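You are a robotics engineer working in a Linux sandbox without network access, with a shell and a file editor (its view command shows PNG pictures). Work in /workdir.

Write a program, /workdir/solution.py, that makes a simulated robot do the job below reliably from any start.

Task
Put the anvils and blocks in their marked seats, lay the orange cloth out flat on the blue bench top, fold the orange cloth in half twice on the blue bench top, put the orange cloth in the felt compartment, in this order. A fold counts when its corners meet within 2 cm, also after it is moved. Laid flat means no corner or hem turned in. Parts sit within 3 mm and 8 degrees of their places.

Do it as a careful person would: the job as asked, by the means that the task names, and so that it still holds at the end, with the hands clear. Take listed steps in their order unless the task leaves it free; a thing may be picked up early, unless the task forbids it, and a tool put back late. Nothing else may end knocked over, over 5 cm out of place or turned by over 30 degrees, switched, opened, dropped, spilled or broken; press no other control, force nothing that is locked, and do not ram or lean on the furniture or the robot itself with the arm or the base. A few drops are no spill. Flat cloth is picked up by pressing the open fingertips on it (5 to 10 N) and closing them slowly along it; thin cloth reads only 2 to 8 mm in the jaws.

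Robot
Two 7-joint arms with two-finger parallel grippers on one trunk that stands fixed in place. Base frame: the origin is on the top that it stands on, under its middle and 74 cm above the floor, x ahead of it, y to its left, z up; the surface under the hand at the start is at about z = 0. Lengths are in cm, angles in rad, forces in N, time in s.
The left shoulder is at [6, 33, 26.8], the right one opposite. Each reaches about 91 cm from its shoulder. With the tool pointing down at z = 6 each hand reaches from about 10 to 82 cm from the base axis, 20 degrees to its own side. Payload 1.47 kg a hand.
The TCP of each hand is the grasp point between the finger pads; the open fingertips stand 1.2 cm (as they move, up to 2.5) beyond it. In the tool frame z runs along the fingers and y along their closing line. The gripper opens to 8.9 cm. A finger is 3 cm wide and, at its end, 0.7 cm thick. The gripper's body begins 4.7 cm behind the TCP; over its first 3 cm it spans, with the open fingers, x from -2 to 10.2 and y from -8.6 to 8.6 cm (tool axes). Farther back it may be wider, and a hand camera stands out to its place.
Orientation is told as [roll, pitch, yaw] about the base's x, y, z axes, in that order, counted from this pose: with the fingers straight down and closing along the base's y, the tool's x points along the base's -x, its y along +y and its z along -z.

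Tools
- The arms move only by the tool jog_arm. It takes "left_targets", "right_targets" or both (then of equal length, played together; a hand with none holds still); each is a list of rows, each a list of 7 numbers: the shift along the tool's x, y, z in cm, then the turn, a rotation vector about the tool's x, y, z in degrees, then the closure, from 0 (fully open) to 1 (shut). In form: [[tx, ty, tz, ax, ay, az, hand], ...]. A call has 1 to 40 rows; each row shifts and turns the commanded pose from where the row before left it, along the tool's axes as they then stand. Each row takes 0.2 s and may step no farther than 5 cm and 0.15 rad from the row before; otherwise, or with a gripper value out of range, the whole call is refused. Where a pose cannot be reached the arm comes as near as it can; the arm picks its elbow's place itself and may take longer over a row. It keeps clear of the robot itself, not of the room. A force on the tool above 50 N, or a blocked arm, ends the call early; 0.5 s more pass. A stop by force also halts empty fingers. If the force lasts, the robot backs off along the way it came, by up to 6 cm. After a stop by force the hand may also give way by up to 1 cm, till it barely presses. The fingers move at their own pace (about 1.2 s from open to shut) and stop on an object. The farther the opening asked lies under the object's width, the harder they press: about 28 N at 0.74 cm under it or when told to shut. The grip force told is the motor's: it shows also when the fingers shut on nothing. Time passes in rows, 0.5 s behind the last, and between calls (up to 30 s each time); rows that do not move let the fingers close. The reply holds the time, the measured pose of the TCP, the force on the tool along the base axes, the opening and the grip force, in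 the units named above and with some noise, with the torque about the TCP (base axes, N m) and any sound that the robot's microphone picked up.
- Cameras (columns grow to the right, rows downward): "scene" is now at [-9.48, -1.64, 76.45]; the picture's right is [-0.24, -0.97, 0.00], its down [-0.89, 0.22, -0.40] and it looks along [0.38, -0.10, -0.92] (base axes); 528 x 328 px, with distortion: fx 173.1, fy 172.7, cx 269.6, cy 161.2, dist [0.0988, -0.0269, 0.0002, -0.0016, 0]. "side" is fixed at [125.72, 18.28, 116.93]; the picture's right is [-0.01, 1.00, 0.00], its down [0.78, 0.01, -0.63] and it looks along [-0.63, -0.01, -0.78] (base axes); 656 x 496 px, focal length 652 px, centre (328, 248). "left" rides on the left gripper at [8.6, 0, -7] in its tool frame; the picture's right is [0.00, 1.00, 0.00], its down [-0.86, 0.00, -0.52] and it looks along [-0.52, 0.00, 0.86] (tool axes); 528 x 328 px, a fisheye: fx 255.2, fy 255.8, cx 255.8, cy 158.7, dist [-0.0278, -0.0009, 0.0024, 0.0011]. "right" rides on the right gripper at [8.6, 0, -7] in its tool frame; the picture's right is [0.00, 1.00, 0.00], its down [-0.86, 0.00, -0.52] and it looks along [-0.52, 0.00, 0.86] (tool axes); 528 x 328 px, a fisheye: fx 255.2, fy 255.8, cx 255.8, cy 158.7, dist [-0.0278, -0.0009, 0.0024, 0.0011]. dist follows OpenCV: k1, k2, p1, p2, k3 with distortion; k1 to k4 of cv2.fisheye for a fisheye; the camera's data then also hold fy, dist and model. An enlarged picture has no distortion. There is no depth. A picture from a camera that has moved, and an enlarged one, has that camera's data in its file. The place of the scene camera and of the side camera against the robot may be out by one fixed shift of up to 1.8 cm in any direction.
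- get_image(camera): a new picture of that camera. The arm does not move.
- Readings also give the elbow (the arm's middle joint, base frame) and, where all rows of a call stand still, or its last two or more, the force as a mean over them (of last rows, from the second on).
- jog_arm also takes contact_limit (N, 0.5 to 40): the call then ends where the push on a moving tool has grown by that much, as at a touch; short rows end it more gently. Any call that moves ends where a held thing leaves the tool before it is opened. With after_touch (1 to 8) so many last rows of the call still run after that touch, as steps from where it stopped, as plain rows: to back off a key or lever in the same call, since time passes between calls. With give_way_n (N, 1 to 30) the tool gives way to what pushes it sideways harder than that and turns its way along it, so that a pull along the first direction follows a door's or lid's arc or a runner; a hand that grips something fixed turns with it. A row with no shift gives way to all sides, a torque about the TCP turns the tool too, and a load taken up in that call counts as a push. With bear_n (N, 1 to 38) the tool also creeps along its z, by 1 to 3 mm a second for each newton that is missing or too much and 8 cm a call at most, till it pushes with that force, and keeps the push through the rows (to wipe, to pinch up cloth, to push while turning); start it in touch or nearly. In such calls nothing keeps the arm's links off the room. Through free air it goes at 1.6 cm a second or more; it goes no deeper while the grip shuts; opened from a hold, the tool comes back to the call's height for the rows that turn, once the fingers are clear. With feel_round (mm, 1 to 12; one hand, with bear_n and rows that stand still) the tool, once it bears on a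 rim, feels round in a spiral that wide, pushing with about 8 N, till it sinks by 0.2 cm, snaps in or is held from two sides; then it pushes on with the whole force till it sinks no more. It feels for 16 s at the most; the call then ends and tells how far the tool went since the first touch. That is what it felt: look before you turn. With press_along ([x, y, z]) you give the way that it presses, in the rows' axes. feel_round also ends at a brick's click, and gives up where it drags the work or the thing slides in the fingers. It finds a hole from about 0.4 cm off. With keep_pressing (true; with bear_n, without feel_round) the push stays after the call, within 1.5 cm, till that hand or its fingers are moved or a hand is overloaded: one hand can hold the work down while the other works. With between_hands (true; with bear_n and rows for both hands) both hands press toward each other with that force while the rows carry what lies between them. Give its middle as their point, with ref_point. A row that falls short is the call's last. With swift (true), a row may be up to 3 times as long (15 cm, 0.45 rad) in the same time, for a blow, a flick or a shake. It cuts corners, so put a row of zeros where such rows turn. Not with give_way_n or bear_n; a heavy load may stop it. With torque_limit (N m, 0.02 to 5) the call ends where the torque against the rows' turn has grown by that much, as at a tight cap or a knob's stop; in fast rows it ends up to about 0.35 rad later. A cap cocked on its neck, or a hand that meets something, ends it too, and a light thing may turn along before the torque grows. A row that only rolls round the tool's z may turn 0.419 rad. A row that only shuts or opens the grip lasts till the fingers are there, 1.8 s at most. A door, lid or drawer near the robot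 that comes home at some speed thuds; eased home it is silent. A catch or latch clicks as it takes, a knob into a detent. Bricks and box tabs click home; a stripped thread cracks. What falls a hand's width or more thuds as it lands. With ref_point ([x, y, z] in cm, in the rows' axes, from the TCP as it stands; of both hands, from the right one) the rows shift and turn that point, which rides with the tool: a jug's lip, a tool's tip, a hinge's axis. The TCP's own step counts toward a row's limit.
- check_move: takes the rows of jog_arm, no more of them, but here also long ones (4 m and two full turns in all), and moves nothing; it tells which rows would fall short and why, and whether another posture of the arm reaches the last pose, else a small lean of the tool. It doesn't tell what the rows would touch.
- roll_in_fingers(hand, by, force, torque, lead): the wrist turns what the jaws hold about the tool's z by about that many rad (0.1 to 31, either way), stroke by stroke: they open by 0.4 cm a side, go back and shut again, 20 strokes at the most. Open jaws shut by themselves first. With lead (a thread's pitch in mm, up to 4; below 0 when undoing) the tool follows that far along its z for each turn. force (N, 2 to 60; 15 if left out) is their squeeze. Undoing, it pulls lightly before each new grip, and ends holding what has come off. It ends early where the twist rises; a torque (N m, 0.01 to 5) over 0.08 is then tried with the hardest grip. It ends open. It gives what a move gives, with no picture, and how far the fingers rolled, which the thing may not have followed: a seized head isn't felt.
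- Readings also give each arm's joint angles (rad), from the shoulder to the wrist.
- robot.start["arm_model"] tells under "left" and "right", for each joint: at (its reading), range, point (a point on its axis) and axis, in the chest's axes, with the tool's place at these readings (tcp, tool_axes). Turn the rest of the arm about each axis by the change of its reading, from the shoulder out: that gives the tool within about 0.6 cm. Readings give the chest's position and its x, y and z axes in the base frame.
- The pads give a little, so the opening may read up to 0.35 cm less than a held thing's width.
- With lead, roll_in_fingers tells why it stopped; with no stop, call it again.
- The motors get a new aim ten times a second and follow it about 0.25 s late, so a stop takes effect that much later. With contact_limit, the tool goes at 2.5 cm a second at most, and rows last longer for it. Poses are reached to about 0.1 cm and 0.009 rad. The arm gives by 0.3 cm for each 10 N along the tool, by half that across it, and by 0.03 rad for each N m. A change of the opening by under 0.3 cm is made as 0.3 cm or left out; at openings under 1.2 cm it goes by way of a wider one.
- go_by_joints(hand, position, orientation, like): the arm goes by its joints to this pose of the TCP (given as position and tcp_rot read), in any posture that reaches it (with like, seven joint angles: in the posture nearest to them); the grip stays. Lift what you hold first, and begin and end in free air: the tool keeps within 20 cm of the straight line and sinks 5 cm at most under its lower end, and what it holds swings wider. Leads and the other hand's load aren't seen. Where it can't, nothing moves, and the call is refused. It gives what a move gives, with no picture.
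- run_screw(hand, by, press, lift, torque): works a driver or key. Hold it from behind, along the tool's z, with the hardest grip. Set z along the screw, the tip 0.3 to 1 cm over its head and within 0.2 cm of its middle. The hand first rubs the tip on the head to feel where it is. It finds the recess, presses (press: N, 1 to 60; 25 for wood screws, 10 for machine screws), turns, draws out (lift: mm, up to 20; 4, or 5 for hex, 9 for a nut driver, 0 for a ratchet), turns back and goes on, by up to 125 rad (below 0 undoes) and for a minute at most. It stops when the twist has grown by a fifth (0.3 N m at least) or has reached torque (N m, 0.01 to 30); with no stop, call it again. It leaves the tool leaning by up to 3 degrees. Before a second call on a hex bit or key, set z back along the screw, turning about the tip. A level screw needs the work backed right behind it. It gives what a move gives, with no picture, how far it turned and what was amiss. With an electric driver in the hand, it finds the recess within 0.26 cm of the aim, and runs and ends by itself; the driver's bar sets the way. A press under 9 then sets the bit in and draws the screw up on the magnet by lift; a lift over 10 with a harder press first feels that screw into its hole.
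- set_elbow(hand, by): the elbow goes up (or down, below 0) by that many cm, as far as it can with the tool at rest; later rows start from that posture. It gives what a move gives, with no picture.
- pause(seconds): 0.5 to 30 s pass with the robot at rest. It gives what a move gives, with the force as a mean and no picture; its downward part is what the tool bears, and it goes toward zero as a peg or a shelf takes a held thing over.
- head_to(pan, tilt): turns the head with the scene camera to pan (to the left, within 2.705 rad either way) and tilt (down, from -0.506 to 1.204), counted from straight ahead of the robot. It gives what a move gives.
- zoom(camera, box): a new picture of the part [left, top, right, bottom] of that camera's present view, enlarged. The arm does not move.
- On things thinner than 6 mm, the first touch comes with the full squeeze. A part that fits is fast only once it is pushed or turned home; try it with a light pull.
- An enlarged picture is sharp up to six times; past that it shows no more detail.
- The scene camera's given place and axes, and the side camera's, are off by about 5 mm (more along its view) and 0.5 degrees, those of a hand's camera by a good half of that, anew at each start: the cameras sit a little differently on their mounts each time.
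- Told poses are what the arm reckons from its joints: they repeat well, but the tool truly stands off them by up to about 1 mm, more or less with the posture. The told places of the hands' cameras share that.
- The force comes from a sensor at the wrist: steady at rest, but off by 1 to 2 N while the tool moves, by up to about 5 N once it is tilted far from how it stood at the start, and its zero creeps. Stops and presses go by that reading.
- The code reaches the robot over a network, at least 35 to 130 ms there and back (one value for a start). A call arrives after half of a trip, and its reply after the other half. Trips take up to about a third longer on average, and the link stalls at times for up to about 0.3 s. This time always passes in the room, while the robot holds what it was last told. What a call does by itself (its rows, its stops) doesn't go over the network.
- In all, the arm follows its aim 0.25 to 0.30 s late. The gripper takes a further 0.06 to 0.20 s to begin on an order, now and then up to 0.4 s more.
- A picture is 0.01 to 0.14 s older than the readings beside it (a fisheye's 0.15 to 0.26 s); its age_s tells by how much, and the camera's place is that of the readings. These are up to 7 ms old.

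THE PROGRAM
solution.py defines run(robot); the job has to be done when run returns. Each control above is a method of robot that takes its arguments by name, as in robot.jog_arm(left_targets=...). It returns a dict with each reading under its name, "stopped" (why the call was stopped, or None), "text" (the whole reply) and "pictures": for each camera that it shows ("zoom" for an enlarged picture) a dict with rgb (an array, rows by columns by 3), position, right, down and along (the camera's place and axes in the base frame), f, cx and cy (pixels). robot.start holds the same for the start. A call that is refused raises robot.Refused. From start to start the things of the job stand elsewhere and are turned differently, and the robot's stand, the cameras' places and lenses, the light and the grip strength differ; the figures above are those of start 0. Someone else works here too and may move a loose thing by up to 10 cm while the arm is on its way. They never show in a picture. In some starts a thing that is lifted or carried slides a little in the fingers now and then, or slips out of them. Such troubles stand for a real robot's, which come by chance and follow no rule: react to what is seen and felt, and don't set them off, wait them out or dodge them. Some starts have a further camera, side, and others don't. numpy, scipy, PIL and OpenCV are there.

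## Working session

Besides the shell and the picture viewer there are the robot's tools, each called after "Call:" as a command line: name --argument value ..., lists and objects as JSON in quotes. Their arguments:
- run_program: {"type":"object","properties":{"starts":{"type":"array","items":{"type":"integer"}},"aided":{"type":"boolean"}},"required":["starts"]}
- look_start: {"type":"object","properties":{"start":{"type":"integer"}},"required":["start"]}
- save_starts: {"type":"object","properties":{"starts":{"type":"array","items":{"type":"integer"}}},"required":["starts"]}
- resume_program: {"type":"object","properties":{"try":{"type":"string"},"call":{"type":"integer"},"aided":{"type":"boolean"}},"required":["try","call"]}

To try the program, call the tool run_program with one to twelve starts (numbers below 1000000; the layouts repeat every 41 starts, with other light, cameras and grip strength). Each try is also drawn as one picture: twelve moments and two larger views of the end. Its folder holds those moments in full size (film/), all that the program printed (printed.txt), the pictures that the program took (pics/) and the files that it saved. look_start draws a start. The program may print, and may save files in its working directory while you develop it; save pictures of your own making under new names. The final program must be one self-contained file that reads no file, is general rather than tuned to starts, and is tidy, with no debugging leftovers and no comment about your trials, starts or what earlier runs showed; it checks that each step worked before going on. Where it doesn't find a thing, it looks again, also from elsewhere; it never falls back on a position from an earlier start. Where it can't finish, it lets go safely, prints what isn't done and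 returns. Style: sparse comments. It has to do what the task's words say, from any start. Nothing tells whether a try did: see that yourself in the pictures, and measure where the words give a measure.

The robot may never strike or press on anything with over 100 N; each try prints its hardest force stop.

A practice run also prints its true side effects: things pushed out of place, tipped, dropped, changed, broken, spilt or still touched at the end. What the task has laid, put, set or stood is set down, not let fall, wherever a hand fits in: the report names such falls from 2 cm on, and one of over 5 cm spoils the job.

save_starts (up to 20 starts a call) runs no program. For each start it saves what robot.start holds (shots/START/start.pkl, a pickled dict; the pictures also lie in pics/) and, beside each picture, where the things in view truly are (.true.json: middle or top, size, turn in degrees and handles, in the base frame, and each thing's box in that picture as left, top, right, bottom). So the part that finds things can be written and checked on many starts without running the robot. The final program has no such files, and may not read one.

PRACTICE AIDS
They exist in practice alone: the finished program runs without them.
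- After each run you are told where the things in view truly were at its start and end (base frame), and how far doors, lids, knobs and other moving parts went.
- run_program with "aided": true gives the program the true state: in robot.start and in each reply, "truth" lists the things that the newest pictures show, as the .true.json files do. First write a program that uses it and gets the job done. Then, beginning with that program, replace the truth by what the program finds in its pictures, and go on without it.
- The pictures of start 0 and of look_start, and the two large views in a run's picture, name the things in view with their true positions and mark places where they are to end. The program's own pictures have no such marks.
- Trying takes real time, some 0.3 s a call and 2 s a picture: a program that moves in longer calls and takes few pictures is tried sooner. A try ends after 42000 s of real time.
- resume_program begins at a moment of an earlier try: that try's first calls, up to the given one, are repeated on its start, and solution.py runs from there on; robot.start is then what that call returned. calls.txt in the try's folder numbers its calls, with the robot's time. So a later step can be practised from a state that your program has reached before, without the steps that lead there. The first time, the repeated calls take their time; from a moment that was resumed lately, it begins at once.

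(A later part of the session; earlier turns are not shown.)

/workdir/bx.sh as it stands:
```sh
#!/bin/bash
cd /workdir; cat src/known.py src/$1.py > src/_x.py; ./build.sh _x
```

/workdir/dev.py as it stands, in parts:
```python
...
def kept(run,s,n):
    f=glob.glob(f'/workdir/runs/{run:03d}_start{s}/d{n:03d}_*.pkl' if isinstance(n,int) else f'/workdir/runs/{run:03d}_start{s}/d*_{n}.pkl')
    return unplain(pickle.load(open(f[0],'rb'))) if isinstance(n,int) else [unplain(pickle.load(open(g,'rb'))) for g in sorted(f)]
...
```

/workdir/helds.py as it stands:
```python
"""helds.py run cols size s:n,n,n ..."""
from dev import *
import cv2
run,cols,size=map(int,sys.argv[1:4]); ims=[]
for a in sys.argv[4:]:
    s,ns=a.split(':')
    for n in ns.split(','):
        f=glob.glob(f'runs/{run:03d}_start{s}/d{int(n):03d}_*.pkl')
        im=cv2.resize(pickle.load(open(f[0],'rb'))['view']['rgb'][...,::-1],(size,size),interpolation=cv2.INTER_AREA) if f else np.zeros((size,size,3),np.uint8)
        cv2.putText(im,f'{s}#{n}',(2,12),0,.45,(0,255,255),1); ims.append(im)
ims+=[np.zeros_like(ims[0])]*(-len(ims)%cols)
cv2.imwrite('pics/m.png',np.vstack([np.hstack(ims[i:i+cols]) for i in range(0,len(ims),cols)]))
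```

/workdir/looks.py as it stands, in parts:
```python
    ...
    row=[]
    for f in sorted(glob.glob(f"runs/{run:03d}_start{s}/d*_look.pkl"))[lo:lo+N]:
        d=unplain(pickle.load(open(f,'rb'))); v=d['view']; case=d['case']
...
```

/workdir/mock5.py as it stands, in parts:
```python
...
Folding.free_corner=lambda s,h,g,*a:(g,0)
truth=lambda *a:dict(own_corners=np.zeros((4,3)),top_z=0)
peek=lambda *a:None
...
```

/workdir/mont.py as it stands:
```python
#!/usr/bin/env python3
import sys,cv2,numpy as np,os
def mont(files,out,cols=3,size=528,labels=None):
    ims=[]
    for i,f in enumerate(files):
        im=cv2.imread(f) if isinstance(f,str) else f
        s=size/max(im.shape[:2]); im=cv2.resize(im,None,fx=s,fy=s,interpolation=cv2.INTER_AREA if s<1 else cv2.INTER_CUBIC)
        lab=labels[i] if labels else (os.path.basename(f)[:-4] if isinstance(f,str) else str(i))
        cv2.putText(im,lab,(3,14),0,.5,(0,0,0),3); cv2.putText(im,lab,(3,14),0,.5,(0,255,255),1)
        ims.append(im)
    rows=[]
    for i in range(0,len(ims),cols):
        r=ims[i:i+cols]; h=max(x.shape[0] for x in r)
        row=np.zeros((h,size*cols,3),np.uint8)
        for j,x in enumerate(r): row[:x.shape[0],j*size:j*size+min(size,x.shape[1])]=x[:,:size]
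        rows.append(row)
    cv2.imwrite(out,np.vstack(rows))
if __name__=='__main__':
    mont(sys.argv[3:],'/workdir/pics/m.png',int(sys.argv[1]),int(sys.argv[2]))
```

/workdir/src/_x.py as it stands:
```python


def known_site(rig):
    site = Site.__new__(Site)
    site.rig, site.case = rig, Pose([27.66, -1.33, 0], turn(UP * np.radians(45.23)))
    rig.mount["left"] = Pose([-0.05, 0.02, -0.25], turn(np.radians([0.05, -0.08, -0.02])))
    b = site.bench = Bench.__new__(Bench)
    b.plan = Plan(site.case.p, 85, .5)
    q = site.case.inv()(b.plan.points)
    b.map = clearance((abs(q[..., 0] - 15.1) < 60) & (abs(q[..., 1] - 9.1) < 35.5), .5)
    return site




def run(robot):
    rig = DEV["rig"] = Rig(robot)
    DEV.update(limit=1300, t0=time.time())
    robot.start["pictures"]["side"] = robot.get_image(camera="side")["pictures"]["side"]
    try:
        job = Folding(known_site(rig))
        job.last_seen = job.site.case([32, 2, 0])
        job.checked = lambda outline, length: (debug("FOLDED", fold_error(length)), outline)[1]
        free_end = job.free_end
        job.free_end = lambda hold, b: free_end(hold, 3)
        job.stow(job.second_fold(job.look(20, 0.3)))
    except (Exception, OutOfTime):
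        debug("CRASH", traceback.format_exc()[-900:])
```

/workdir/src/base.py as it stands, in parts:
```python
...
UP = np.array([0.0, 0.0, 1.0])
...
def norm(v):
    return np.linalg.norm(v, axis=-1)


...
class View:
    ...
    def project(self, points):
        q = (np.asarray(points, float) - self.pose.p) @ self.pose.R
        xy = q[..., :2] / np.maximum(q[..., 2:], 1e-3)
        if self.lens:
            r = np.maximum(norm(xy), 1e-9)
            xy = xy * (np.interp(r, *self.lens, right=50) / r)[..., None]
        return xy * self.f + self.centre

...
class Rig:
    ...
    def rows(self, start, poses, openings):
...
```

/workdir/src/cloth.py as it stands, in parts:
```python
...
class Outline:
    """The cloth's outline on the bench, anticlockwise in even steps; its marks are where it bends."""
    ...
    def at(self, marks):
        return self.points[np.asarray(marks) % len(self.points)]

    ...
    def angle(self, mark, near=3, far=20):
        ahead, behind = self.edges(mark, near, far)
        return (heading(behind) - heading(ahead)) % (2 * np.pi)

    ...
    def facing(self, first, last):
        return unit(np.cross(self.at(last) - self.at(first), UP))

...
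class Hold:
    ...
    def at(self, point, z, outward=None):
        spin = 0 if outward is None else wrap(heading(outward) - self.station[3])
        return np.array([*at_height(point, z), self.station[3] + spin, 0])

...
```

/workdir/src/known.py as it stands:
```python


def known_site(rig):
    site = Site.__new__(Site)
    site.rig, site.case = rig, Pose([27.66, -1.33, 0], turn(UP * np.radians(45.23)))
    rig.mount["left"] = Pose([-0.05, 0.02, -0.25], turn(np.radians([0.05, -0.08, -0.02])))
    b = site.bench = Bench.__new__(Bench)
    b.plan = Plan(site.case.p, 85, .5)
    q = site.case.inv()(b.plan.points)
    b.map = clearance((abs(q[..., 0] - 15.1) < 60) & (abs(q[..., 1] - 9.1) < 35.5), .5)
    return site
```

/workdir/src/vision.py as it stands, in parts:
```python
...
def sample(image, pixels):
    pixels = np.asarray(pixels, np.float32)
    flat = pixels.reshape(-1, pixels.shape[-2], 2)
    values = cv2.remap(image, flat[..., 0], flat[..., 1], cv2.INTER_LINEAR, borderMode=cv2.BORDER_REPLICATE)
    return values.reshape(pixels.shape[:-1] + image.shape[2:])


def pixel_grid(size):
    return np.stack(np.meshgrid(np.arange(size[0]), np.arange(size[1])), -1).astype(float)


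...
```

```bash
cd /workdir; sed -i 's/self.way(170 - np.degrees(max(spin, 0))))}, \[1\], 7.0/self.way(170 - np.degrees(max(spin, 0))))}, [-1], 7.0/' src/cloth.py; ./bx.sh exp9; python mock5.py 7 | tail -1
```

```text
[-3.1, -2.3, -1.4, -0.6, 0.3, 1.1, 2.0, 2.5, 2.3, 2.2, 2.2, 2.3, 2.3, 2.4, 2.4, 2.5, 2.5, 2.4, 2.4, 2.4, 2.5, 2.5, 3.0, 3.0, 3.0, 3.0, 3.0, 3.0, 2.9, 2.8, 2.5, 2.3, 2.4, 2.4, 2.6, 2.7, 2.7, 2.7, 2.7, 2.7, 2.7, 2.7, 2.6, 2.5, 2.4, 2.4, 2.5, 2.5, 2.6, 2.7, 2.8, 2.6, 2.6, 2.6, 2.6, 2.6, 2.6, 2.2, 1.5, 0.8, 0.1, -0.6, -1.3, -2.0, -2.8, -2.8, -2.1, -1.4, -0.7, -0.0, 0.7, 1.4, 2.2]
```

Call:
resume_program --try "014_start7" --call 62 --aided true

```text
start 7: the program ran to its end; ended at 293 s after 62 calls; force stops 0; side effects: none; picture: runs/030_start7/film.png
truly, at the start (base frame, cm): flat anvil middle [51.6, -9.6, 1.8], turned 12.0 degrees; vee anvil middle [39.2, -20.1, 3.4], turned -50.0 degrees; steel hardness block middle [33.4, -21.4, 2.1], turned 45.0 degrees; brass hardness block middle [44.7, -12.7, 2.1], turned -130.0 degrees; orange cloth middle [65.9, 21.5, 2.2], its own corners [[58.5, 21.8, 0.7], [69.7, 29.6, 2.3], [66.0, 25.4, 5.8], [64.1, 7.4, 0.1]], 26% lying open; blue bench top top [31.8, 15.6, 0.0], turned 45.0 degrees; felt compartment top [25.6, 0.5, 1.8], turned 45.0 degrees; anvil case middle [27.6, -1.5, 2.7], turned 45.0 degrees; anvil case work board middle [30.0, -3.9, 1.7], turned 45.0 degrees
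truly, at the end (base frame, cm): flat anvil middle [51.6, -9.6, 1.8], turned 12.0 degrees; vee anvil middle [38.8, -19.8, 3.4], turned -50.0 degrees; steel hardness block middle [33.4, -21.4, 2.1], turned 45.0 degrees; brass hardness block middle [44.7, -12.7, 2.1], turned -130.0 degrees; orange cloth middle [26.3, 1.3, 2.3], its own corners [[36.7, 0.9, 1.9], [36.1, 1.7, 2.2], [36.7, 0.3, 2.1], [36.7, -0.4, 2.0]], 26% lying open; blue bench top top [31.8, 15.6, 0.0], turned 45.0 degrees; felt compartment top [25.7, 0.5, 1.8], turned 45.0 degrees; anvil case middle [27.7, -1.5, 2.7], turned 45.0 degrees; anvil case work board middle [30.0, -3.9, 1.7], turned 45.0 degrees
```

```bash
cd /workdir; cut -c1-260 runs/030_start7/log.txt | grep -v " jog:"; grep " jog:" runs/030_start7/log.txt | grep -E "reach|stop" | cut -c1-300; python helds.py 030 4 400 7:5,6,8,10,11,13,14,15,16,17,18
```

```text
[154 1] brink: -26.63982 [33.11  0.07  0.  ]
[158 15] look: #1 490.05 [[15.4, 30.8, 15.4, 31.4], [0.2, 0.2, 0.4, 0.3], [1.7, 1.7, 1.7, 1.7]] ([[47.5, -5.3, 0.2], [16.9, -5.7, 0.2], [16.4, -6.8, 0.1], [47.8, -5.8, 0.1]], 1.9, 0.5)
[158 15] ACT: f2
[164 44] down: {'left': (([-0.7, -0.2,  4.3]), ([ 0.04,  0.07, -0.  ]))} [np.float64(0.0)]
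[168 81] slid: [-0.6  0.   4. ]
[172 98] look: #2 486.77 [[15.4, 30.9, 15.5, 30.9], [0.2, 0.2, 0.4, 0.1], [1.7, 1.7, 1.7, 1.7]] ([[61.8, -16.2, 0.2], [32.1, -24.2, 0.2], [31.8, -25.4, 0.1], [62.1, -16.6, 0.1]], 1.9, 0.51)
[172 98] FOLDED: ('ERR', 1.26)
[172 98] edge: -26.74 [ 32.09 -25.17   0.  ] 16.26 15.67 5.98
[180 115] waiting: [ 2.1 -1.2 -0.7] [0.059, 1.115, 0.393, 1.398, 1.918, 0.656, -1.112] [-0.03 -0.1  -0.11]
[186 141] down: {'left': (([-0.4, -0.2,  2.7]), ([ 0.07,  0.06, -0.  ]))} [np.float64(-0.2)]
[188 158] slid: [-0.4 -0.2  2.6]
[189 172] hand: #3 ([[63.5, -21.8, 0.2], [33.9, -30.1, -0.4], [33.7, -31.2, -0.5], [63.8, -22.1, 0.1]], 1.9, 0.51)
[192 189] clasped: 0.23
[197 241] down: {'left': (([-0.1, -0.4,  2.6]), ([ 0.04,  0.09, -0.  ]))} [np.float64(-0.2)]
[200 271] closed: 3.90 [(0.21, np.float64(7.4))]
[201 285] pinched: [0.21] [0.0]
[205 342] peek: #4 [0.21, 0.21] ([[18.1, -6.3, 0.5], [15.3, -7.0, 31.0], [14.7, -7.7, 31.5], [16.4, -6.8, 0.7]], 31.5, 0.08)
[209 395] peek: #5 [0.21, 0.21] ([[22.0, -5.4, 0.1], [44.8, -7.0, 5.9], [44.1, -7.8, 6.4], [21.0, -4.3, 0.3]], 6.4, 0.42)
[212 430] peek: #6 [0.21, 0.21] ([[22.0, -5.4, 0.1], [39.1, -7.0, 15.3], [38.4, -7.7, 15.8], [21.0, -4.2, 0.3]], 15.8, 0.32)
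[212 433] corner: #7 left [22.01 10.23  0.  ] -0.39 2.57 1.55 ([[22.0, -5.4, 0.1], [39.1, -7.0, 15.3], [38.4, -7.7, 15.8], [21.0, -4.2, 0.3]], 15.8, 0.32)
[212 439] corner: #8 left [21.18 -5.17  0.  ] 0.43 -2.34 1.00 ([[22.0, -5.4, 0.1], [39.1, -7.0, 15.3], [38.4, -7.7, 15.8], [21.0, -4.2, 0.3]], 15.8, 0.32)
[216 480] peek: #9 [0.21, 0.21] ([[22.0, -5.4, 0.1], [22.2, -5.0, 4.9], [21.5, -5.7, 5.4], [21.0, -4.2, 0.2]], 5.4, 0.25)
[218 503] down: {'left': (([ 0.6, -1.7,  3.9]), ([ 0.09,  0.01, -0.03]))} [np.float64(-0.1)]
[225 574] hand: #10 ([[20.4, -5.6, 0.1], [21.2, -5.8, 1.8], [20.1, -5.2, 0.2], [19.3, -4.6, 0.1]], 2.5, 0.26) ('ERR', 2.82)
[231 586] look: #11 256.33 [[16.6, 14.9, 15.6, 14.5], [1.5, 0.6, 0.4, 0.3], [1.8, 1.9, 2.0, 1.8]] ([[20.4, -5.6, 0.1], [21.2, -5.8, 1.8], [20.1, -5.2, 0.2], [19.3, -4.6, 0.1]], 2.5, 0.26)
[231 586] FOLDED: ('ERR', 2.82)
[231 586] ACT: st
[235 600] down: {'left': (([ 0. , -0.1,  3.2]), ([0.14, 0.04, 0.01]))} [np.float64(0.1)]
[239 633] slid: [-0.3  0.5  4.4]
[242 647] look: #12 259.24 [[16.8, 15.1, 15.6, 14.4], [1.5, 0.7, 0.3, 0.2], [1.8, 1.9, 2.0, 1.8]] ([[24.9, -24.5, 0.1], [25.6, -24.6, 1.7], [24.6, -24.1, 0.2], [23.7, -23.6, 0.1]], 2.4, 0.27)
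[242 647] FOLDED: ('ERR', 2.71)
[242 647] edge: -26.99 [ 24.23 -25.57   0.  ] 8.34 16.83 5.34
[250 661] waiting: [-0.1 -0.1  0.2] [-0.009, 1.251, 0.202, 1.117, 1.169, 1.321, -0.738] [-0.12  0.05 -0.1 ]
[254 676] down: {'left': (([ 0.6, -0.4,  2.2]), ([ 0.05,  0.1 , -0.  ]))} [np.float64(-0.1)]
[256 697] slid: [-0.3  0.4  3.8]
[257 708] hand: #13 ([[25.7, -29.1, -0.7], [26.4, -30.0, 1.5], [25.2, -29.4, 0.3], [24.5, -28.9, 0.3]], 2.2, 0.27)
[259 726] clasped: 0.44
[266 804] peek: #14 0.36 ([[32.8, -20.4, 28.7], [33.4, -20.7, 29.0], [32.2, -19.9, 29.1], [31.6, -19.5, 28.9]], 29.1, 0.09)
[273 877] peek: #15 0.36 ([[-6.8, 9.5, 23.2], [-6.6, 9.9, 23.4], [-7.3, 8.9, 23.6], [-7.8, 8.4, 23.4]], 23.6, 0.1)
[278 933] peek: #16 0.36 [0.1 0.3 1.3] ([[6.3, -3.2, 5.2], [6.6, -2.8, 5.5], [5.8, -3.8, 5.6], [5.4, -4.3, 5.4]], 5.6, 0.25)
[280 958] hand: #17 ([[7.9, -4.8, 1.9], [8.1, -3.9, 2.2], [7.5, -5.3, 2.1], [7.0, -5.8, 2.0]], 4.4, 0.26) ('ERR', 2.19)
[293 985] look: #18 255.49 [[15.4, 15.0, 15.9, 15.6], [0.1, 0.6, 0.6, 0.4], [1.7, 1.7, 2.1, 1.9]] ([[7.9, -4.8, 1.9], [8.1, -3.9, 2.2], [7.5, -5.3, 2.1], [7.0, -5.8, 2.0]], 4.4, 0.26)
[293 985] FOLDED: ('ERR', 2.19)
[293 985] STOWED: [9.13 8.43 1.8 ] ('ERR', 2.19)
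```

View /workdir/pics/m.png

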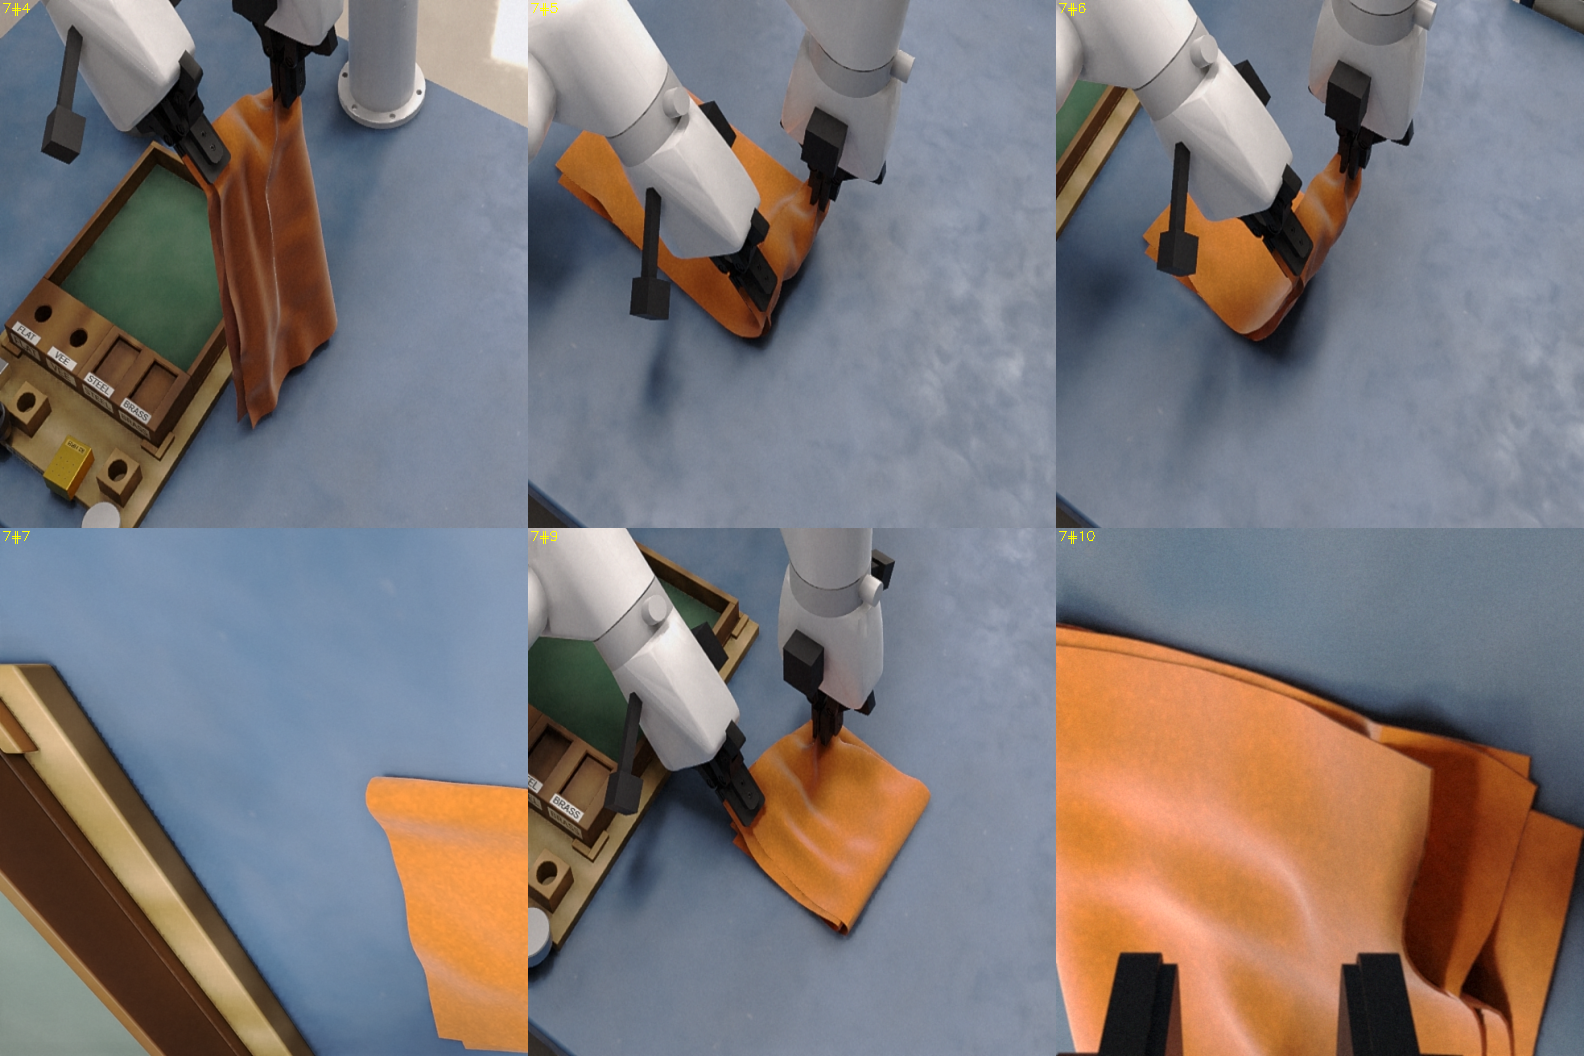

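```bash
cd /workdir; python - <<'EOF'
import pickle,glob
for f in sorted(glob.glob('runs/030_start7/d*.pkl')):
    d=pickle.load(open(f,'rb'))
    print(f[-16:],[(t['name'][:9],t.get('centre')) for t in d['truth'] if t['name'] in('vee anvil','anvil case')])
EOF
grep " jog:" runs/030_start7/log.txt | tail -32 | cut -c1-150; python helds.py 030 3 528 7:4,5,6,7,9,10
```

```text
t7/d001_look.pkl [('vee anvil', [39.2, -20.1, 3.4]), ('anvil cas', [27.6, -1.5, 2.7])]
t7/d002_look.pkl [('vee anvil', [39.2, -20.1, 3.4]), ('anvil cas', [27.6, -1.5, 2.7])]
t7/d003_hand.pkl [('vee anvil', [39.2, -20.1, 3.4]), ('anvil cas', [27.6, -1.5, 2.7])]
t7/d004_peek.pkl [('vee anvil', [39.2, -20.1, 3.4]), ('anvil cas', [27.6, -1.5, 2.7])]
t7/d005_peek.pkl [('vee anvil', [39.2, -20.1, 3.4]), ('anvil cas', [27.6, -1.5, 2.7])]
t7/d006_peek.pkl [('vee anvil', [39.2, -20.1, 3.4]), ('anvil cas', [27.6, -1.5, 2.7])]
/d007_corner.pkl [('vee anvil', [39.2, -20.1, 3.4]), ('anvil cas', [27.6, -1.5, 2.7])]
/d008_corner.pkl [('vee anvil', [39.2, -20.1, 3.4]), ('anvil cas', [27.6, -1.5, 2.7])]
t7/d009_peek.pkl [('vee anvil', [39.2, -20.1, 3.4]), ('anvil cas', [27.6, -1.5, 2.7])]
t7/d010_hand.pkl [('vee anvil', [38.8, -19.8, 3.4]), ('anvil cas', [27.6, -1.5, 2.7])]
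t7/d011_look.pkl [('vee anvil', [38.8, -19.8, 3.4]), ('anvil cas', [27.6, -1.5, 2.7])]
t7/d012_look.pkl [('vee anvil', [38.8, -19.8, 3.4]), ('anvil cas', [27.6, -1.5, 2.7])]
t7/d013_hand.pkl [('vee anvil', [38.8, -19.8, 3.4]), ('anvil cas', [27.6, -1.5, 2.7])]
t7/d014_peek.pkl [('vee anvil', [38.8, -19.8, 3.4]), ('anvil cas', [27.6, -1.5, 2.7])]
t7/d015_peek.pkl [('vee anvil', [38.8, -19.8, 3.4]), ('anvil cas', [27.6, -1.5, 2.7])]
t7/d016_peek.pkl [('vee anvil', [38.8, -19.8, 3.4]), ('anvil cas', [27.6, -1.5, 2.7])]
t7/d017_hand.pkl [('vee anvil', [38.8, -19.8, 3.4]), ('anvil cas', [27.7, -1.5, 2.7])]
t7/d018_look.pkl [('vee anvil', [38.8, -19.8, 3.4]), ('anvil cas', [27.7, -1.5, 2.7])]
[188 158] jog: {'left': ([71.75, 15.49,  1.94])}  
[189 167] jog: {'left': ([71.7 , 15.58,  5.69])}  
[192 189] jog: {'right': ([72.09,  1.9 ,  1.03])}  
[193 206] jog: {'right': ([72.16,  3.5 ,  2.72])}  
[197 241] jog: {'left': ([62.56, 10.  ,  2.51])}  
[200 271] jog: {'left': ([63.54, 11.61,  2.55])}  
[201 285] jog: {'left': ([63.38, 11.77,  3.75])}  
[205 339] jog: {'left': ([35.49, 14.72, 30.38]), 'right': ([42.41,  5.29, 31.21])}  
[209 392] jog: {'left': ([56.99, 36.5 ,  5.47]), 'right': ([63.21, 26.13,  6.15])}  
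[212 428] jog: {'left': ([52.13, 31.86, 14.37]), 'right': ([59.18, 22.13, 15.51])}  
[216 477] jog: {'left': ([40.45, 22.37,  4.54]), 'right': ([45.91, 11.6 ,  5.06])}  
[218 503] jog: {'left': ([40.93, 22.81,  2.72])}  
[221 538] jog: {'left': ([39.3 , 21.58,  6.54])}  
[223 557] jog: {'right': ([46.73, 11.98,  2.71])}  
[225 572] jog: {'right': ([43.27,  8.98,  8.8 ])}  
[231 585] jog: {'left': ([45.95, 22.16, 28.44]), 'right': ([ 43.97, -11.77,  21.05])}  
[235 600] jog: {'left': ([45.1 , 19.41,  2.15])}  
[239 633] jog: {'left': ([60.57,  9.14,  2.19])}  
[240 640] jog: {'left': ([60.51,  9.13,  6.04])}  
[242 645] jog: {'left': ([60.04, 11.07, 28.63]), 'right': ([ 43.94, -11.86,  21.  ])}  
[250 661] jog: {'right': ([66.85, -3.89,  1.09])}  
[254 676] jog: {'left': ([60.6 ,  9.1 ,  2.21])}  
[256 697] jog: {'left': ([64.94,  5.95,  2.21])}  
[257 705] jog: {'left': ([64.93,  5.89,  6.04])}  
[259 726] jog: {'right': ([66.94, -4.34,  0.89])}  
[262 758] jog: {'left': ([40.37, 28.62, 28.05])}  
[266 801] jog: {'right': ([65.22,  7.53, 29.13])}  
[273 875] jog: {'right': ([16.26,  0.37, 23.63])}  
[278 931] jog: {'right': ([34.54,  0.81,  5.67])}  
[280 956] jog: {'right': ([38.95,  0.78, 11.69])}  
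[290 978] jog: {'left': ([26.54,  5.59, 28.41]), 'right': ([ 36.04, -17.55,  19.67])}  
[293 983] jog: {'left': ([24.39,  2.  , 28.48]), 'right': ([ 35.57, -20.4 ,  20.93])}  
```

View /workdir/pics/m.png

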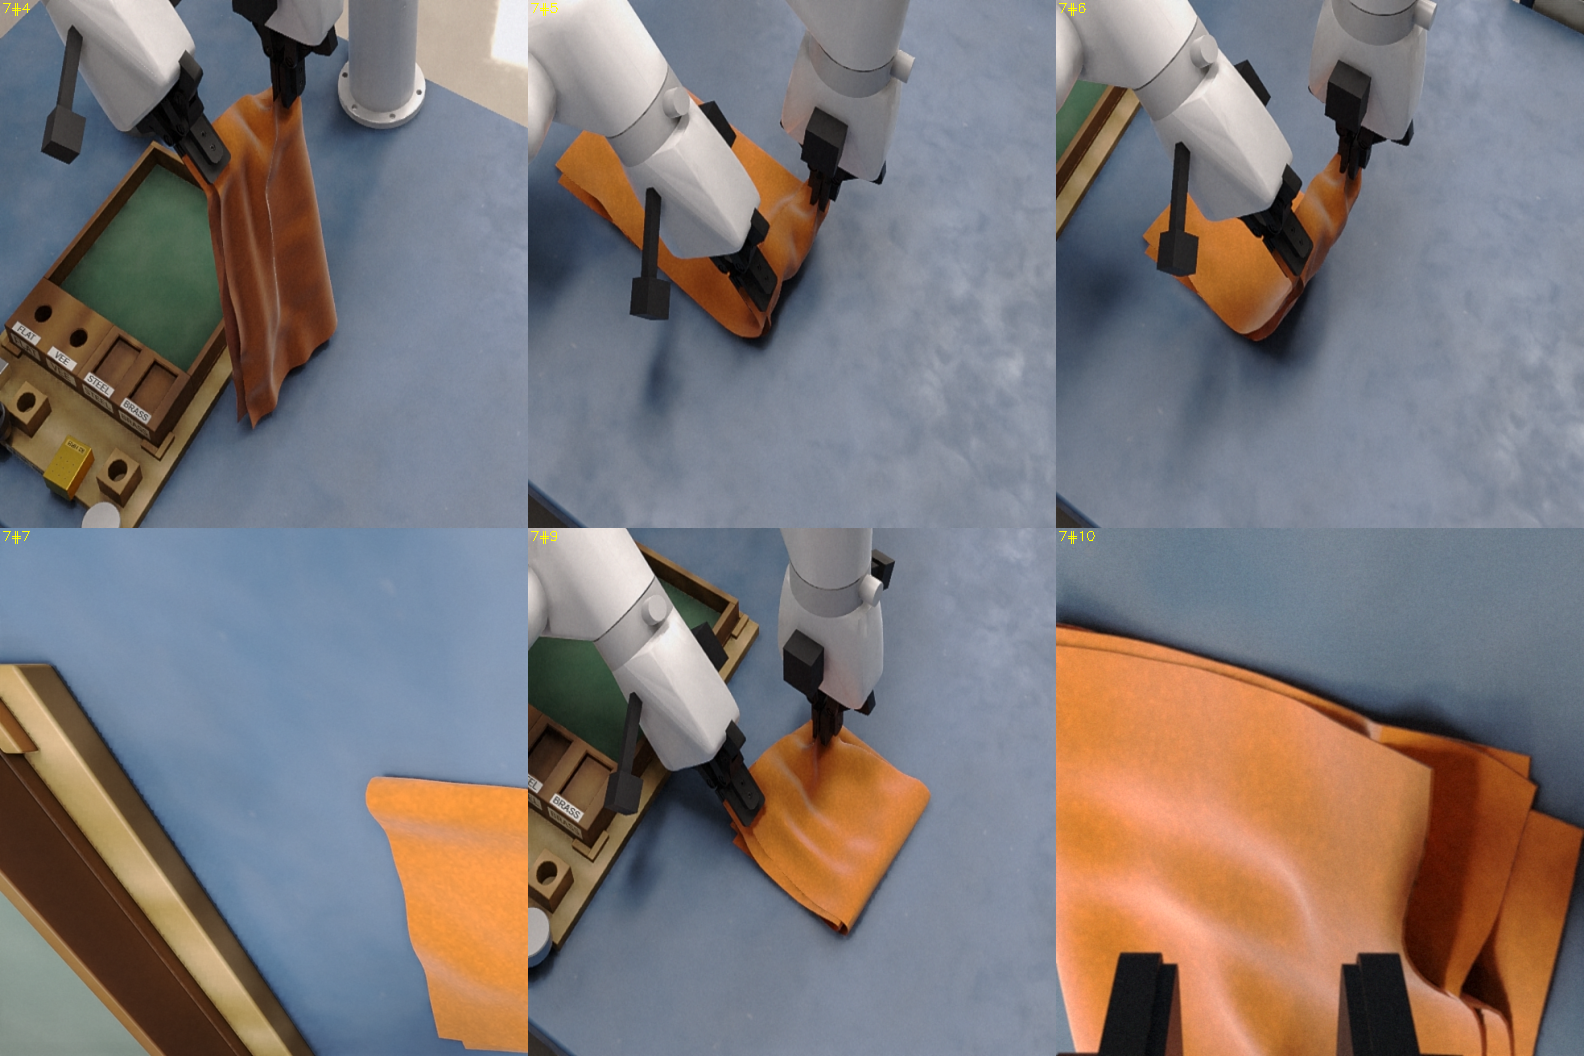

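```bash
cd /workdir
cat seq.py; python seq.py 025 | cut -c1-260; for s in 3 4 5 6 7 8 9 10 11 12 13 22; do echo == $s; awk '/ACT: f1/{f=1} f&&/corner:|look:|pinched|TROUBLE|ACT/{print} /FOLDED|TROUBLE/{f=0}' runs/025_start$s/log.txt | cut -c1-230; done
```

```text
"""seq.py run : one line per start with the cloth actions and the share lying open after each"""
import sys,glob,re
for f in sorted(glob.glob(f'runs/{int(sys.argv[1]):03d}_start*/log.txt'),key=lambda f:int(re.search(r'start(\d+)',f)[1])):
    o=[]
    for l in open(f):
        t=l.split('] ',1)[1]
        if t.startswith('look'):
            m=re.search(r'#(\d+) (\d+)',t); o.append(f'{int(m[2])//10}')
        elif t.startswith('draw out'): o.append('D')
        elif t.startswith('spread'): o.append('S')
        elif t.startswith('ACT'): o.append(t.split()[1])
        elif t.startswith('TROUBLE'): o.append('!'+''.join(w[0] for w in t.split()[2:]))
        elif t.startswith(('FOLDED','STOWED')): o.append(t[0]+'='+t.split()[-1].strip(')'))
        elif 'out of reach' in t and not t.startswith('CRASH'): o.append('short')
        elif t.startswith('CRASH') and 'OutOfTime' not in t: o.append('CRASH')
    print(re.search(r'start(\d+)',f)[1]+':',' '.join(o))
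3: 21 D 29 D !fdnctc 28 D 51 R- 87 H+ 93 He 96 f1 47 F=0.9 f2 23 F=20.24 !cldnle 23 D 38 R- 39 D 28 R+
4: 25 D 31 D 40 R- 62 R+ 71 R+ 75 H- 93 f1 49 F=4.49 f2 !cfewnls 27 D 27 D 39 R-
5: 22 D 37 R+e 46 D 35 R- 52 R+ 94 He 97 He 96 He 91 He 97 He 97 He 97 He 96 D
6: 21 D 32 R+ 94 f1 46 F=1.57 f2 22 F=14.87 st 24 F=16.97 S=16.97 DONE 27 D 43 R- 43 R+ 49 R- 93 He 95 He 97 f1
7: 23 D 35 R+ 39 R- 42 R+ 40 D 32 R- 27 R+ 33 D 27 R- 32 R+ 38 R-
8: 21 D 31 R- 47 R+ 57 R- 74 He 94 He 98 He 97 He 97 He 97 He 97 He 97 D
9: 20 D 42 R- 50 R+ 66 D 49 R- 61 R+ 78 He 78 H- !fdnctc 75 H- 93 He 93 He 92 He 95 He
10: 20 D 35 R+ 35 D !cdnsitf 17 D 31 R- 67 R+e 97 f1 48 F=1.73 f2 21 F=6.99 st 22 F=8.2 S=8.2 DONE 24 D 47 R+e
11: 18 D 35 R- 72 R+ 87 H+ 88 He 91 He !fdngdttb 94 He 98 f1 48 F=0.81 f2 !cdnsitf 31 D 42 R- 50 R+
12: 22 D 39 R- 63 R+ 74 He 73 He !fdnctc 71 R- 93 f1 !fdnctc 94 f1 !fdnctc 94 He 95 f1 !fdnctc 95 f1 re re !cdnsitf 33 D 54 R+ 75 H- 94 He
13: 22 D 43 R- 92 He !fdnctc 94 He 97 f1 !fdnctc 97 f1 !fdnctc 96 He 94 f1 !fdnctc 95 He 96 He 94 He 97 He 97 He 98 He
22: 22 D 32 R+ !cdnsitf 35 R+ 42 R- 40 R+ 84 H- 93 He 91 He 96 He !cdnsitf 89 He 85 He 82 He
== 3
[214 1797] ACT: f1
[224 1876] pinched: [0.2, 0.2] [0.0, 0.0]
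[230 1961] corner: #19 left [47.25 -4.97 -0.  ] 0.00 -0.61 0.42 ([[16.2, -5.0, 0.1], [46.9, -5.1, 0.1], [47.7, 14.0, 10.5], [15.9, 14.3, 10.4]], 13.5, 0.64)
[230 1974] corner: #20 right [16.4  -4.47 -0.  ] -0.50 0.01 0.50 ([[16.2, -5.0, 0.1], [46.9, -5.1, 0.1], [47.7, 14.0, 10.5], [15.9, 14.3, 10.4]], 13.5, 0.64)
[243 2119] look: #22 479.25 [[15.1, 31.3, 14.6, 31.8], [0.2, 0.4, 0.3, 0.3], [1.6, 1.8, 1.8, 1.5]] ([[16.3, -5.8, 0.1], [47.1, -5.1, 0.1], [47.4, -6.0, 0.2], [15.7, -5.6, 0.1]], 1.6, 0.52)
== 4
[214 1849] ACT: f1
[224 1945] pinched: [0.15, 0.19] [0.0, 0.0]
[233 2050] corner: #21 left [46.07 -6.4   0.  ] 1.42 -1.50 0.77 ([[46.6, 15.6, 9.4], [16.6, 14.0, 10.6], [15.2, -4.7, 0.1], [45.8, -6.0, 0.1]], 13.4, 0.66)
[233 2060] corner: #22 right [15.06 -5.32  0.  ] 0.33 1.76 1.06 ([[46.6, 15.6, 9.4], [16.6, 14.0, 10.6], [15.2, -4.7, 0.1], [45.8, -6.0, 0.1]], 13.4, 0.66)
[246 2205] look: #24 490.54 [[15.3, 30.2, 14.3, 31.6], [0.5, 0.3, 0.3, 1.0], [1.7, 1.9, 1.8, 1.8]] ([[43.8, -3.6, 0.1], [15.1, -6.7, 0.2], [15.1, -7.5, 0.1], [45.6, -7.7, 0.1]], 2.2, 0.51)
== 5
== 6
[80 707] ACT: f1
[90 768] pinched: [0.21, 0.16] [0.0, 0.0]
[98 874] corner: #9 left [46.78 -5.57  0.  ] 0.55 -0.89 0.14 ([[46.7, -5.6, 0.1], [46.4, 14.7, 11.9], [16.6, 14.6, 10.9], [15.5, -4.7, 0.1]], 13.4, 0.65)
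[98 881] corner: #10 right [15.67 -4.8   0.  ] -0.21 1.16 0.72 ([[46.7, -5.6, 0.1], [46.4, 14.7, 11.9], [16.6, 14.6, 10.9], [15.5, -4.7, 0.1]], 13.4, 0.65)
[110 984] look: #12 468.91 [[14.1, 31.2, 14.9, 30.6], [0.3, 0.8, 0.3, 1.0], [1.6, 1.8, 1.6, 1.7]] ([[47.0, -4.6, 0.1], [45.5, -4.1, 0.2], [15.2, -5.8, 0.2], [15.4, -6.4, 0.1]], 1.9, 0.49)
[336 3323] ACT: f1
[346 3401] pinched: [0.21, 0.16] [0.0, 0.0]
[354 3502] corner: #44 left [48.62 -6.66  0.  ] 1.65 0.71 0.61 ([[48.6, -6.3, 0.1], [18.1, -6.2, 0.1], [15.7, 14.6, 11.8], [46.8, 13.2, 10.9]], 13.2, 0.68)
[354 3510] corner: #45 right [17.67 -5.77  0.  ] 0.76 -1.08 0.63 ([[48.6, -6.3, 0.1], [18.0, -6.3, 0.1], [15.7, 14.6, 11.8], [46.8, 13.2, 10.9]], 13.2, 0.68)
== 7
== 8
== 9
== 10
[206 1819] ACT: f1
[217 1906] pinched: [0.16, 0.16] [0.0, 0.0]
[225 2032] corner: #20 left [49.25 -6.19  0.  ] 1.10 1.78 0.81 ([[16.6, 14.6, 11.4], [18.3, -6.6, 0.1], [49.3, -5.5, 0.1], [46.6, 13.6, 10.8]], 12.7, 0.7)
[225 2042] corner: #21 right [18.17 -6.53  0.  ] 1.45 -1.26 0.32 ([[16.6, 14.6, 11.4], [18.3, -6.6, 0.1], [49.3, -5.5, 0.1], [46.6, 13.6, 10.8]], 12.7, 0.7)
[239 2180] look: #23 483.02 [[14.5, 31.1, 14.4, 31.6], [0.3, 0.9, 0.2, 0.6], [1.8, 1.7, 1.7, 1.7]] ([[18.1, -5.5, 0.7], [18.6, -6.2, 0.1], [49.8, -8.6, 0.1], [48.4, -7.6, 0.2]], 1.4, 0.5)
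== 11
[231 2075] ACT: f1
[241 2153] pinched: [0.13, 0.21] [0.0, 0.0]
[247 2226] corner: #24 left [46.73 -3.04  0.  ] -2.15 -1.26 0.39 ([[48.2, 13.3, 11.1], [16.7, 13.7, 10.5], [15.6, -2.8, 0.1], [46.9, -3.0, 0.1]], 13.0, 0.61)
[247 2234] corner: #25 right [15.62 -2.6   0.  ] -2.59 0.94 0.78 ([[48.2, 13.3, 11.1], [16.7, 13.7, 10.5], [15.6, -2.8, 0.1], [46.9, -3.0, 0.1]], 13.0, 0.61)
[259 2367] look: #27 489.29 [[15.4, 30.8, 15.1, 31.1], [0.3, 0.4, 0.4, 0.3], [1.8, 1.7, 1.8, 1.7]] ([[46.9, -2.7, 0.2], [15.6, -4.0, 0.3], [15.5, -4.8, 0.1], [46.7, -3.3, 0.1]], 1.0, 0.51)
== 12
[180 1541] ACT: f1
[191 1639] pinched: [0.0, 0.0] [0.0, 0.0]
[196 1684] TROUBLE: the fingers did not catch the cloth
[199 1698] ACT: f1
[209 1777] pinched: [0.09, 0.15] [0.0, 0.0]
[214 1828] TROUBLE: the fingers did not catch the cloth
[253 2139] ACT: f1
[263 2209] pinched: [0.15, 0.0] [0.0, 0.0]
[268 2260] TROUBLE: the fingers did not catch the cloth
[272 2273] ACT: f1
[281 2349] pinched: [0.15, 0.15] [0.0, 0.0]
[289 2443] corner: #25 left [50.94 -7.12  0.  ] 2.23 -1.87 0.24 ([[22.7, 13.3, 11.6], [19.8, -4.2, 0.1], [51.0, -7.0, 0.3], [51.7, 13.6, 9.2]], 13.1, 0.68)
[289 2449] corner: #26 right [19.9  -5.15  0.  ] 0.26 1.88 1.45 ([[22.7, 13.3, 11.6], [19.8, -4.2, 0.1], [51.0, -7.0, 0.3], [51.7, 13.5, 9.2]], 13.1, 0.68)
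[289 2449] ACT: re
[300 2559] corner: #28 left [50.87 -7.43  0.  ] 2.54 -1.93 0.28 ([[22.7, 13.3, 11.6], [19.6, -4.2, 0.1], [50.8, -7.2, 0.3], [51.7, 13.1, 9.4]], 13.1, 0.69)
[300 2564] corner: #29 right [19.75 -5.29  0.  ] 0.40 2.03 1.54 ([[22.7, 13.3, 11.6], [19.6, -4.2, 0.1], [50.8, -7.2, 0.3], [51.7, 13.1, 9.4]], 13.1, 0.69)
[300 2564] ACT: re
[309 2668] TROUBLE: the cloth did not stay in the fingers
== 13
[140 1136] ACT: f1
[150 1200] pinched: [0.17, 0.0] [0.0, 0.0]
[155 1239] TROUBLE: the fingers did not catch the cloth
[159 1255] ACT: f1
[168 1332] pinched: [0.21, 0.0] [0.0, 0.0]
[174 1384] TROUBLE: the fingers did not catch the cloth
[206 1672] ACT: f1
[215 1753] pinched: [0.21, 0.0] [0.0, 0.0]
[220 1813] TROUBLE: the fingers did not catch the cloth
== 22
```

View /workdir/runs/030_start7/film.png

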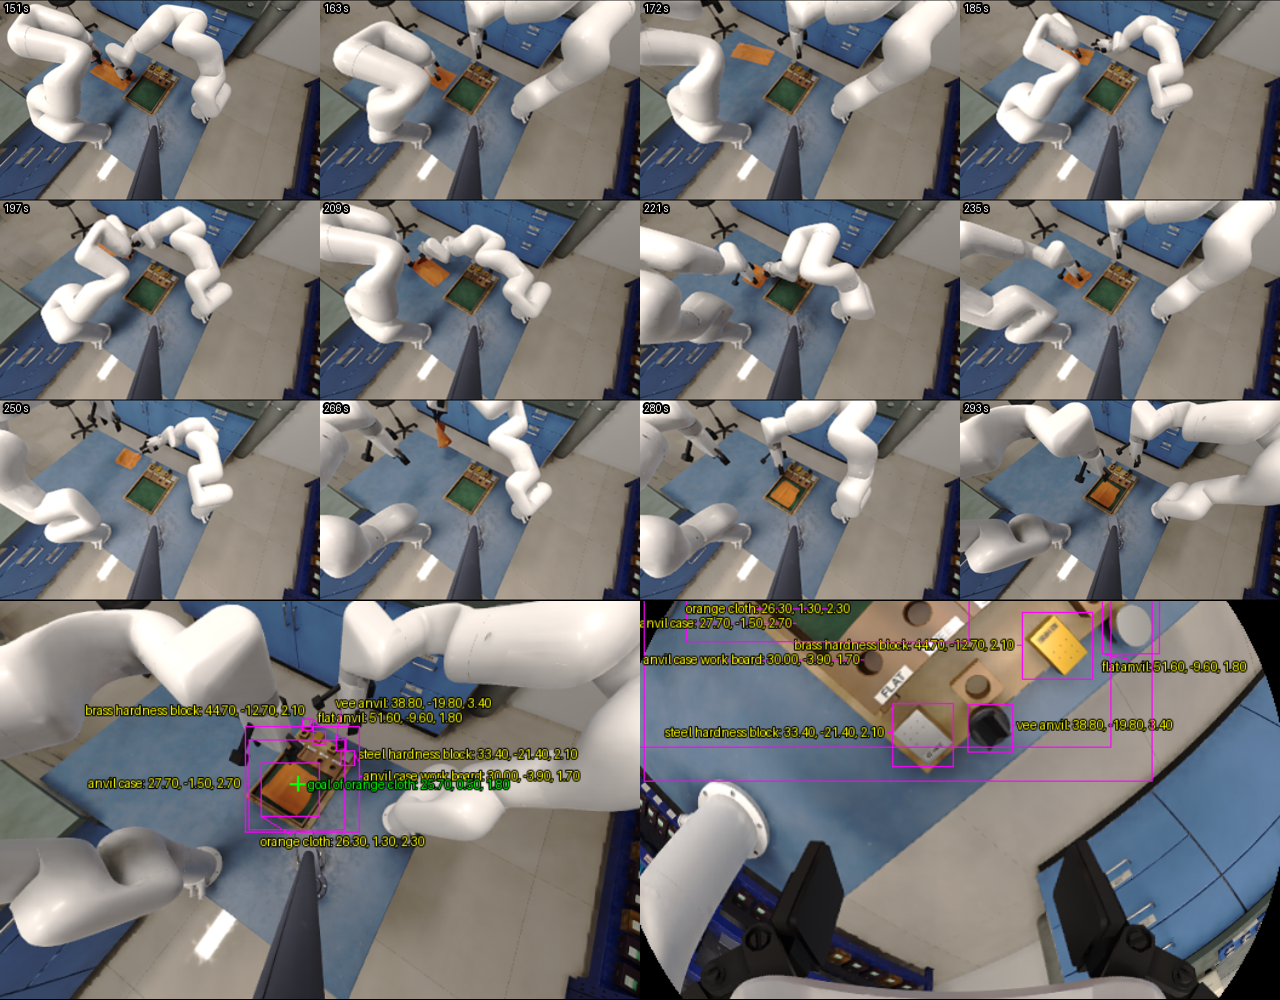

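```bash
cd /workdir; cat dev.py | head -40; cat > t14.py <<'EOF'
"""corner patches of near-flat looks"""
from dev import *
import cv2
run=int(sys.argv[1]); rows=[]
for s in map(int,sys.argv[2:]):
    for f in sorted(glob.glob(f'runs/{run:03d}_start{s}/d*_look.pkl')):
        n=int(f.split('/d')[-1][:3]); d=kept(run,s,n)
        v=d['view']; o=Outline(v,v.project(d['outline']+UP*d['z']),d['z'])
        if o.area<900: continue
        T=np.array([t for t in d['truth'] if t['name']=='orange cloth'][0]['own_corners'])
        ims=[]
        for k in range(4):
            a,b=o.facing(*o.sides[k-1]),o.facing(*o.sides[k]); c=o.at(o.corners[k])
            P=c+((pixel_grid([100,100])*-0.08+2))@np.array([a,b])+UP*.2
            im=np.uint8(sample(v.rgb,v.project(P)))[...,::-1].copy()
            t=T[norm(T-c).argmin()]; q=np.linalg.lstsq(np.array([a,b]).T[:2],(t-c)[:2],rcond=None)[0]
            cv2.circle(im,tuple(int(x) for x in (2-q)/.08),2,(0,0,255),-1)
            cv2.putText(im,f'{s}#{n} {o.angle(o.corners[k],0,8):.1f} z{t[2]:.1f}' if k==0 else f'{o.angle(o.corners[k],0,8):.1f} z{t[2]:.1f}',(1,10),0,.35,(0,255,255),1); ims.append(im)
        rows.append(np.hstack(ims+[np.zeros((100,6,3),np.uint8)]))
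rows+=[np.zeros_like(rows[0])]*(-len(rows)%4)
cv2.imwrite('pics/m.png',np.vstack([np.hstack(rows[i:i+4]) for i in range(0,len(rows),4)]))
EOF
python t14.py 25 3 4 5 6 8 9 10 11 12 13 22
```

```text
import pickle,glob,sys,time,numpy as np
np.set_printoptions(precision=3,suppress=True,linewidth=200)
from mont import mont
def load_src(g,*names):
    for n in names: exec(compile(open(f'/workdir/src/{n}.py').read(),f'/workdir/src/{n}.py','exec'),g)
def data(s,run='006'):
    d=pickle.load(open(f'/workdir/runs/{run}_start{s}/data.pkl','rb'))
    d['T']={t['name']:t for t in d['truth']}
    return d
S=[0,1,2,3,4,7,9,11,12,13,15,22]
DEVSRC='''
def mkview(l,mount=Pose()):
    return View(l['pic'],mount,[x.placed(Pose(*l['tool'])) for x in gripper_solids(l.get('width',8.9))])
def draw(view,items,up=1,crop=None):
    im=cv2.resize(view.rgb[...,::-1],None,fx=up,fy=up,interpolation=cv2.INTER_CUBIC)
    for shape,pose in items:
        p=view.project(pose(shape.outline(pose.inv()(view.pose.p))[0])) if hasattr(shape,'outline') else view.project(pose(shape))
        for q in (p+.5)*up-.5:
            if np.all(np.abs(q)<1e4): cv2.circle(im,tuple(np.round(q*8).astype(int).tolist()),6,(0,0,255),-1,cv2.LINE_AA,3)
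    if crop is not None:
        c=view.project(crop[0])*up; r=crop[1]*view.f[0]/norm(crop[0]-view.pose.p)*up
        im=cv2.getRectSubPix(im,(int(2*r),int(2*r)),tuple(map(float,c)))
    return im
'''
DEVSRC+='''
def unplain(x):
    if isinstance(x,dict):
        if x.get('kind')=='pose': return Pose(x['p'],x['R'])
        if x.get('kind')=='view':
            v=View.__new__(View); v.rgb=x['rgb']; v.tone=None; v.told=unplain(x['told']); v.pose=unplain(x['pose']); v.f=x['f']; v.centre=x['centre']; v.lens=x['lens']
            v.size=np.array(v.rgb.shape[1::-1]); v.fingers=[Solid(h,unplain(p),r) for h,p,r in x['fingers']]; return v
        return {k:unplain(v) for k,v in x.items()}
    if isinstance(x,list): return [unplain(v) for v in x]
    return x
def kept(run,s,n):
    f=glob.glob(f'/workdir/runs/{run:03d}_start{s}/d{n:03d}_*.pkl' if isinstance(n,int) else f'/workdir/runs/{run:03d}_start{s}/d*_{n}.pkl')
    return unplain(pickle.load(open(f[0],'rb'))) if isinstance(n,int) else [unplain(pickle.load(open(g,'rb'))) for g in sorted(f)]
'''Traceback (most recent call last):
  File "/workdir/t14.py", line 7, in <module>
    n=int(f.split('/d')[-1][:3]); d=kept(run,s,n)
                                    ^^^^
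NameError: name 'kept' is not defined
```

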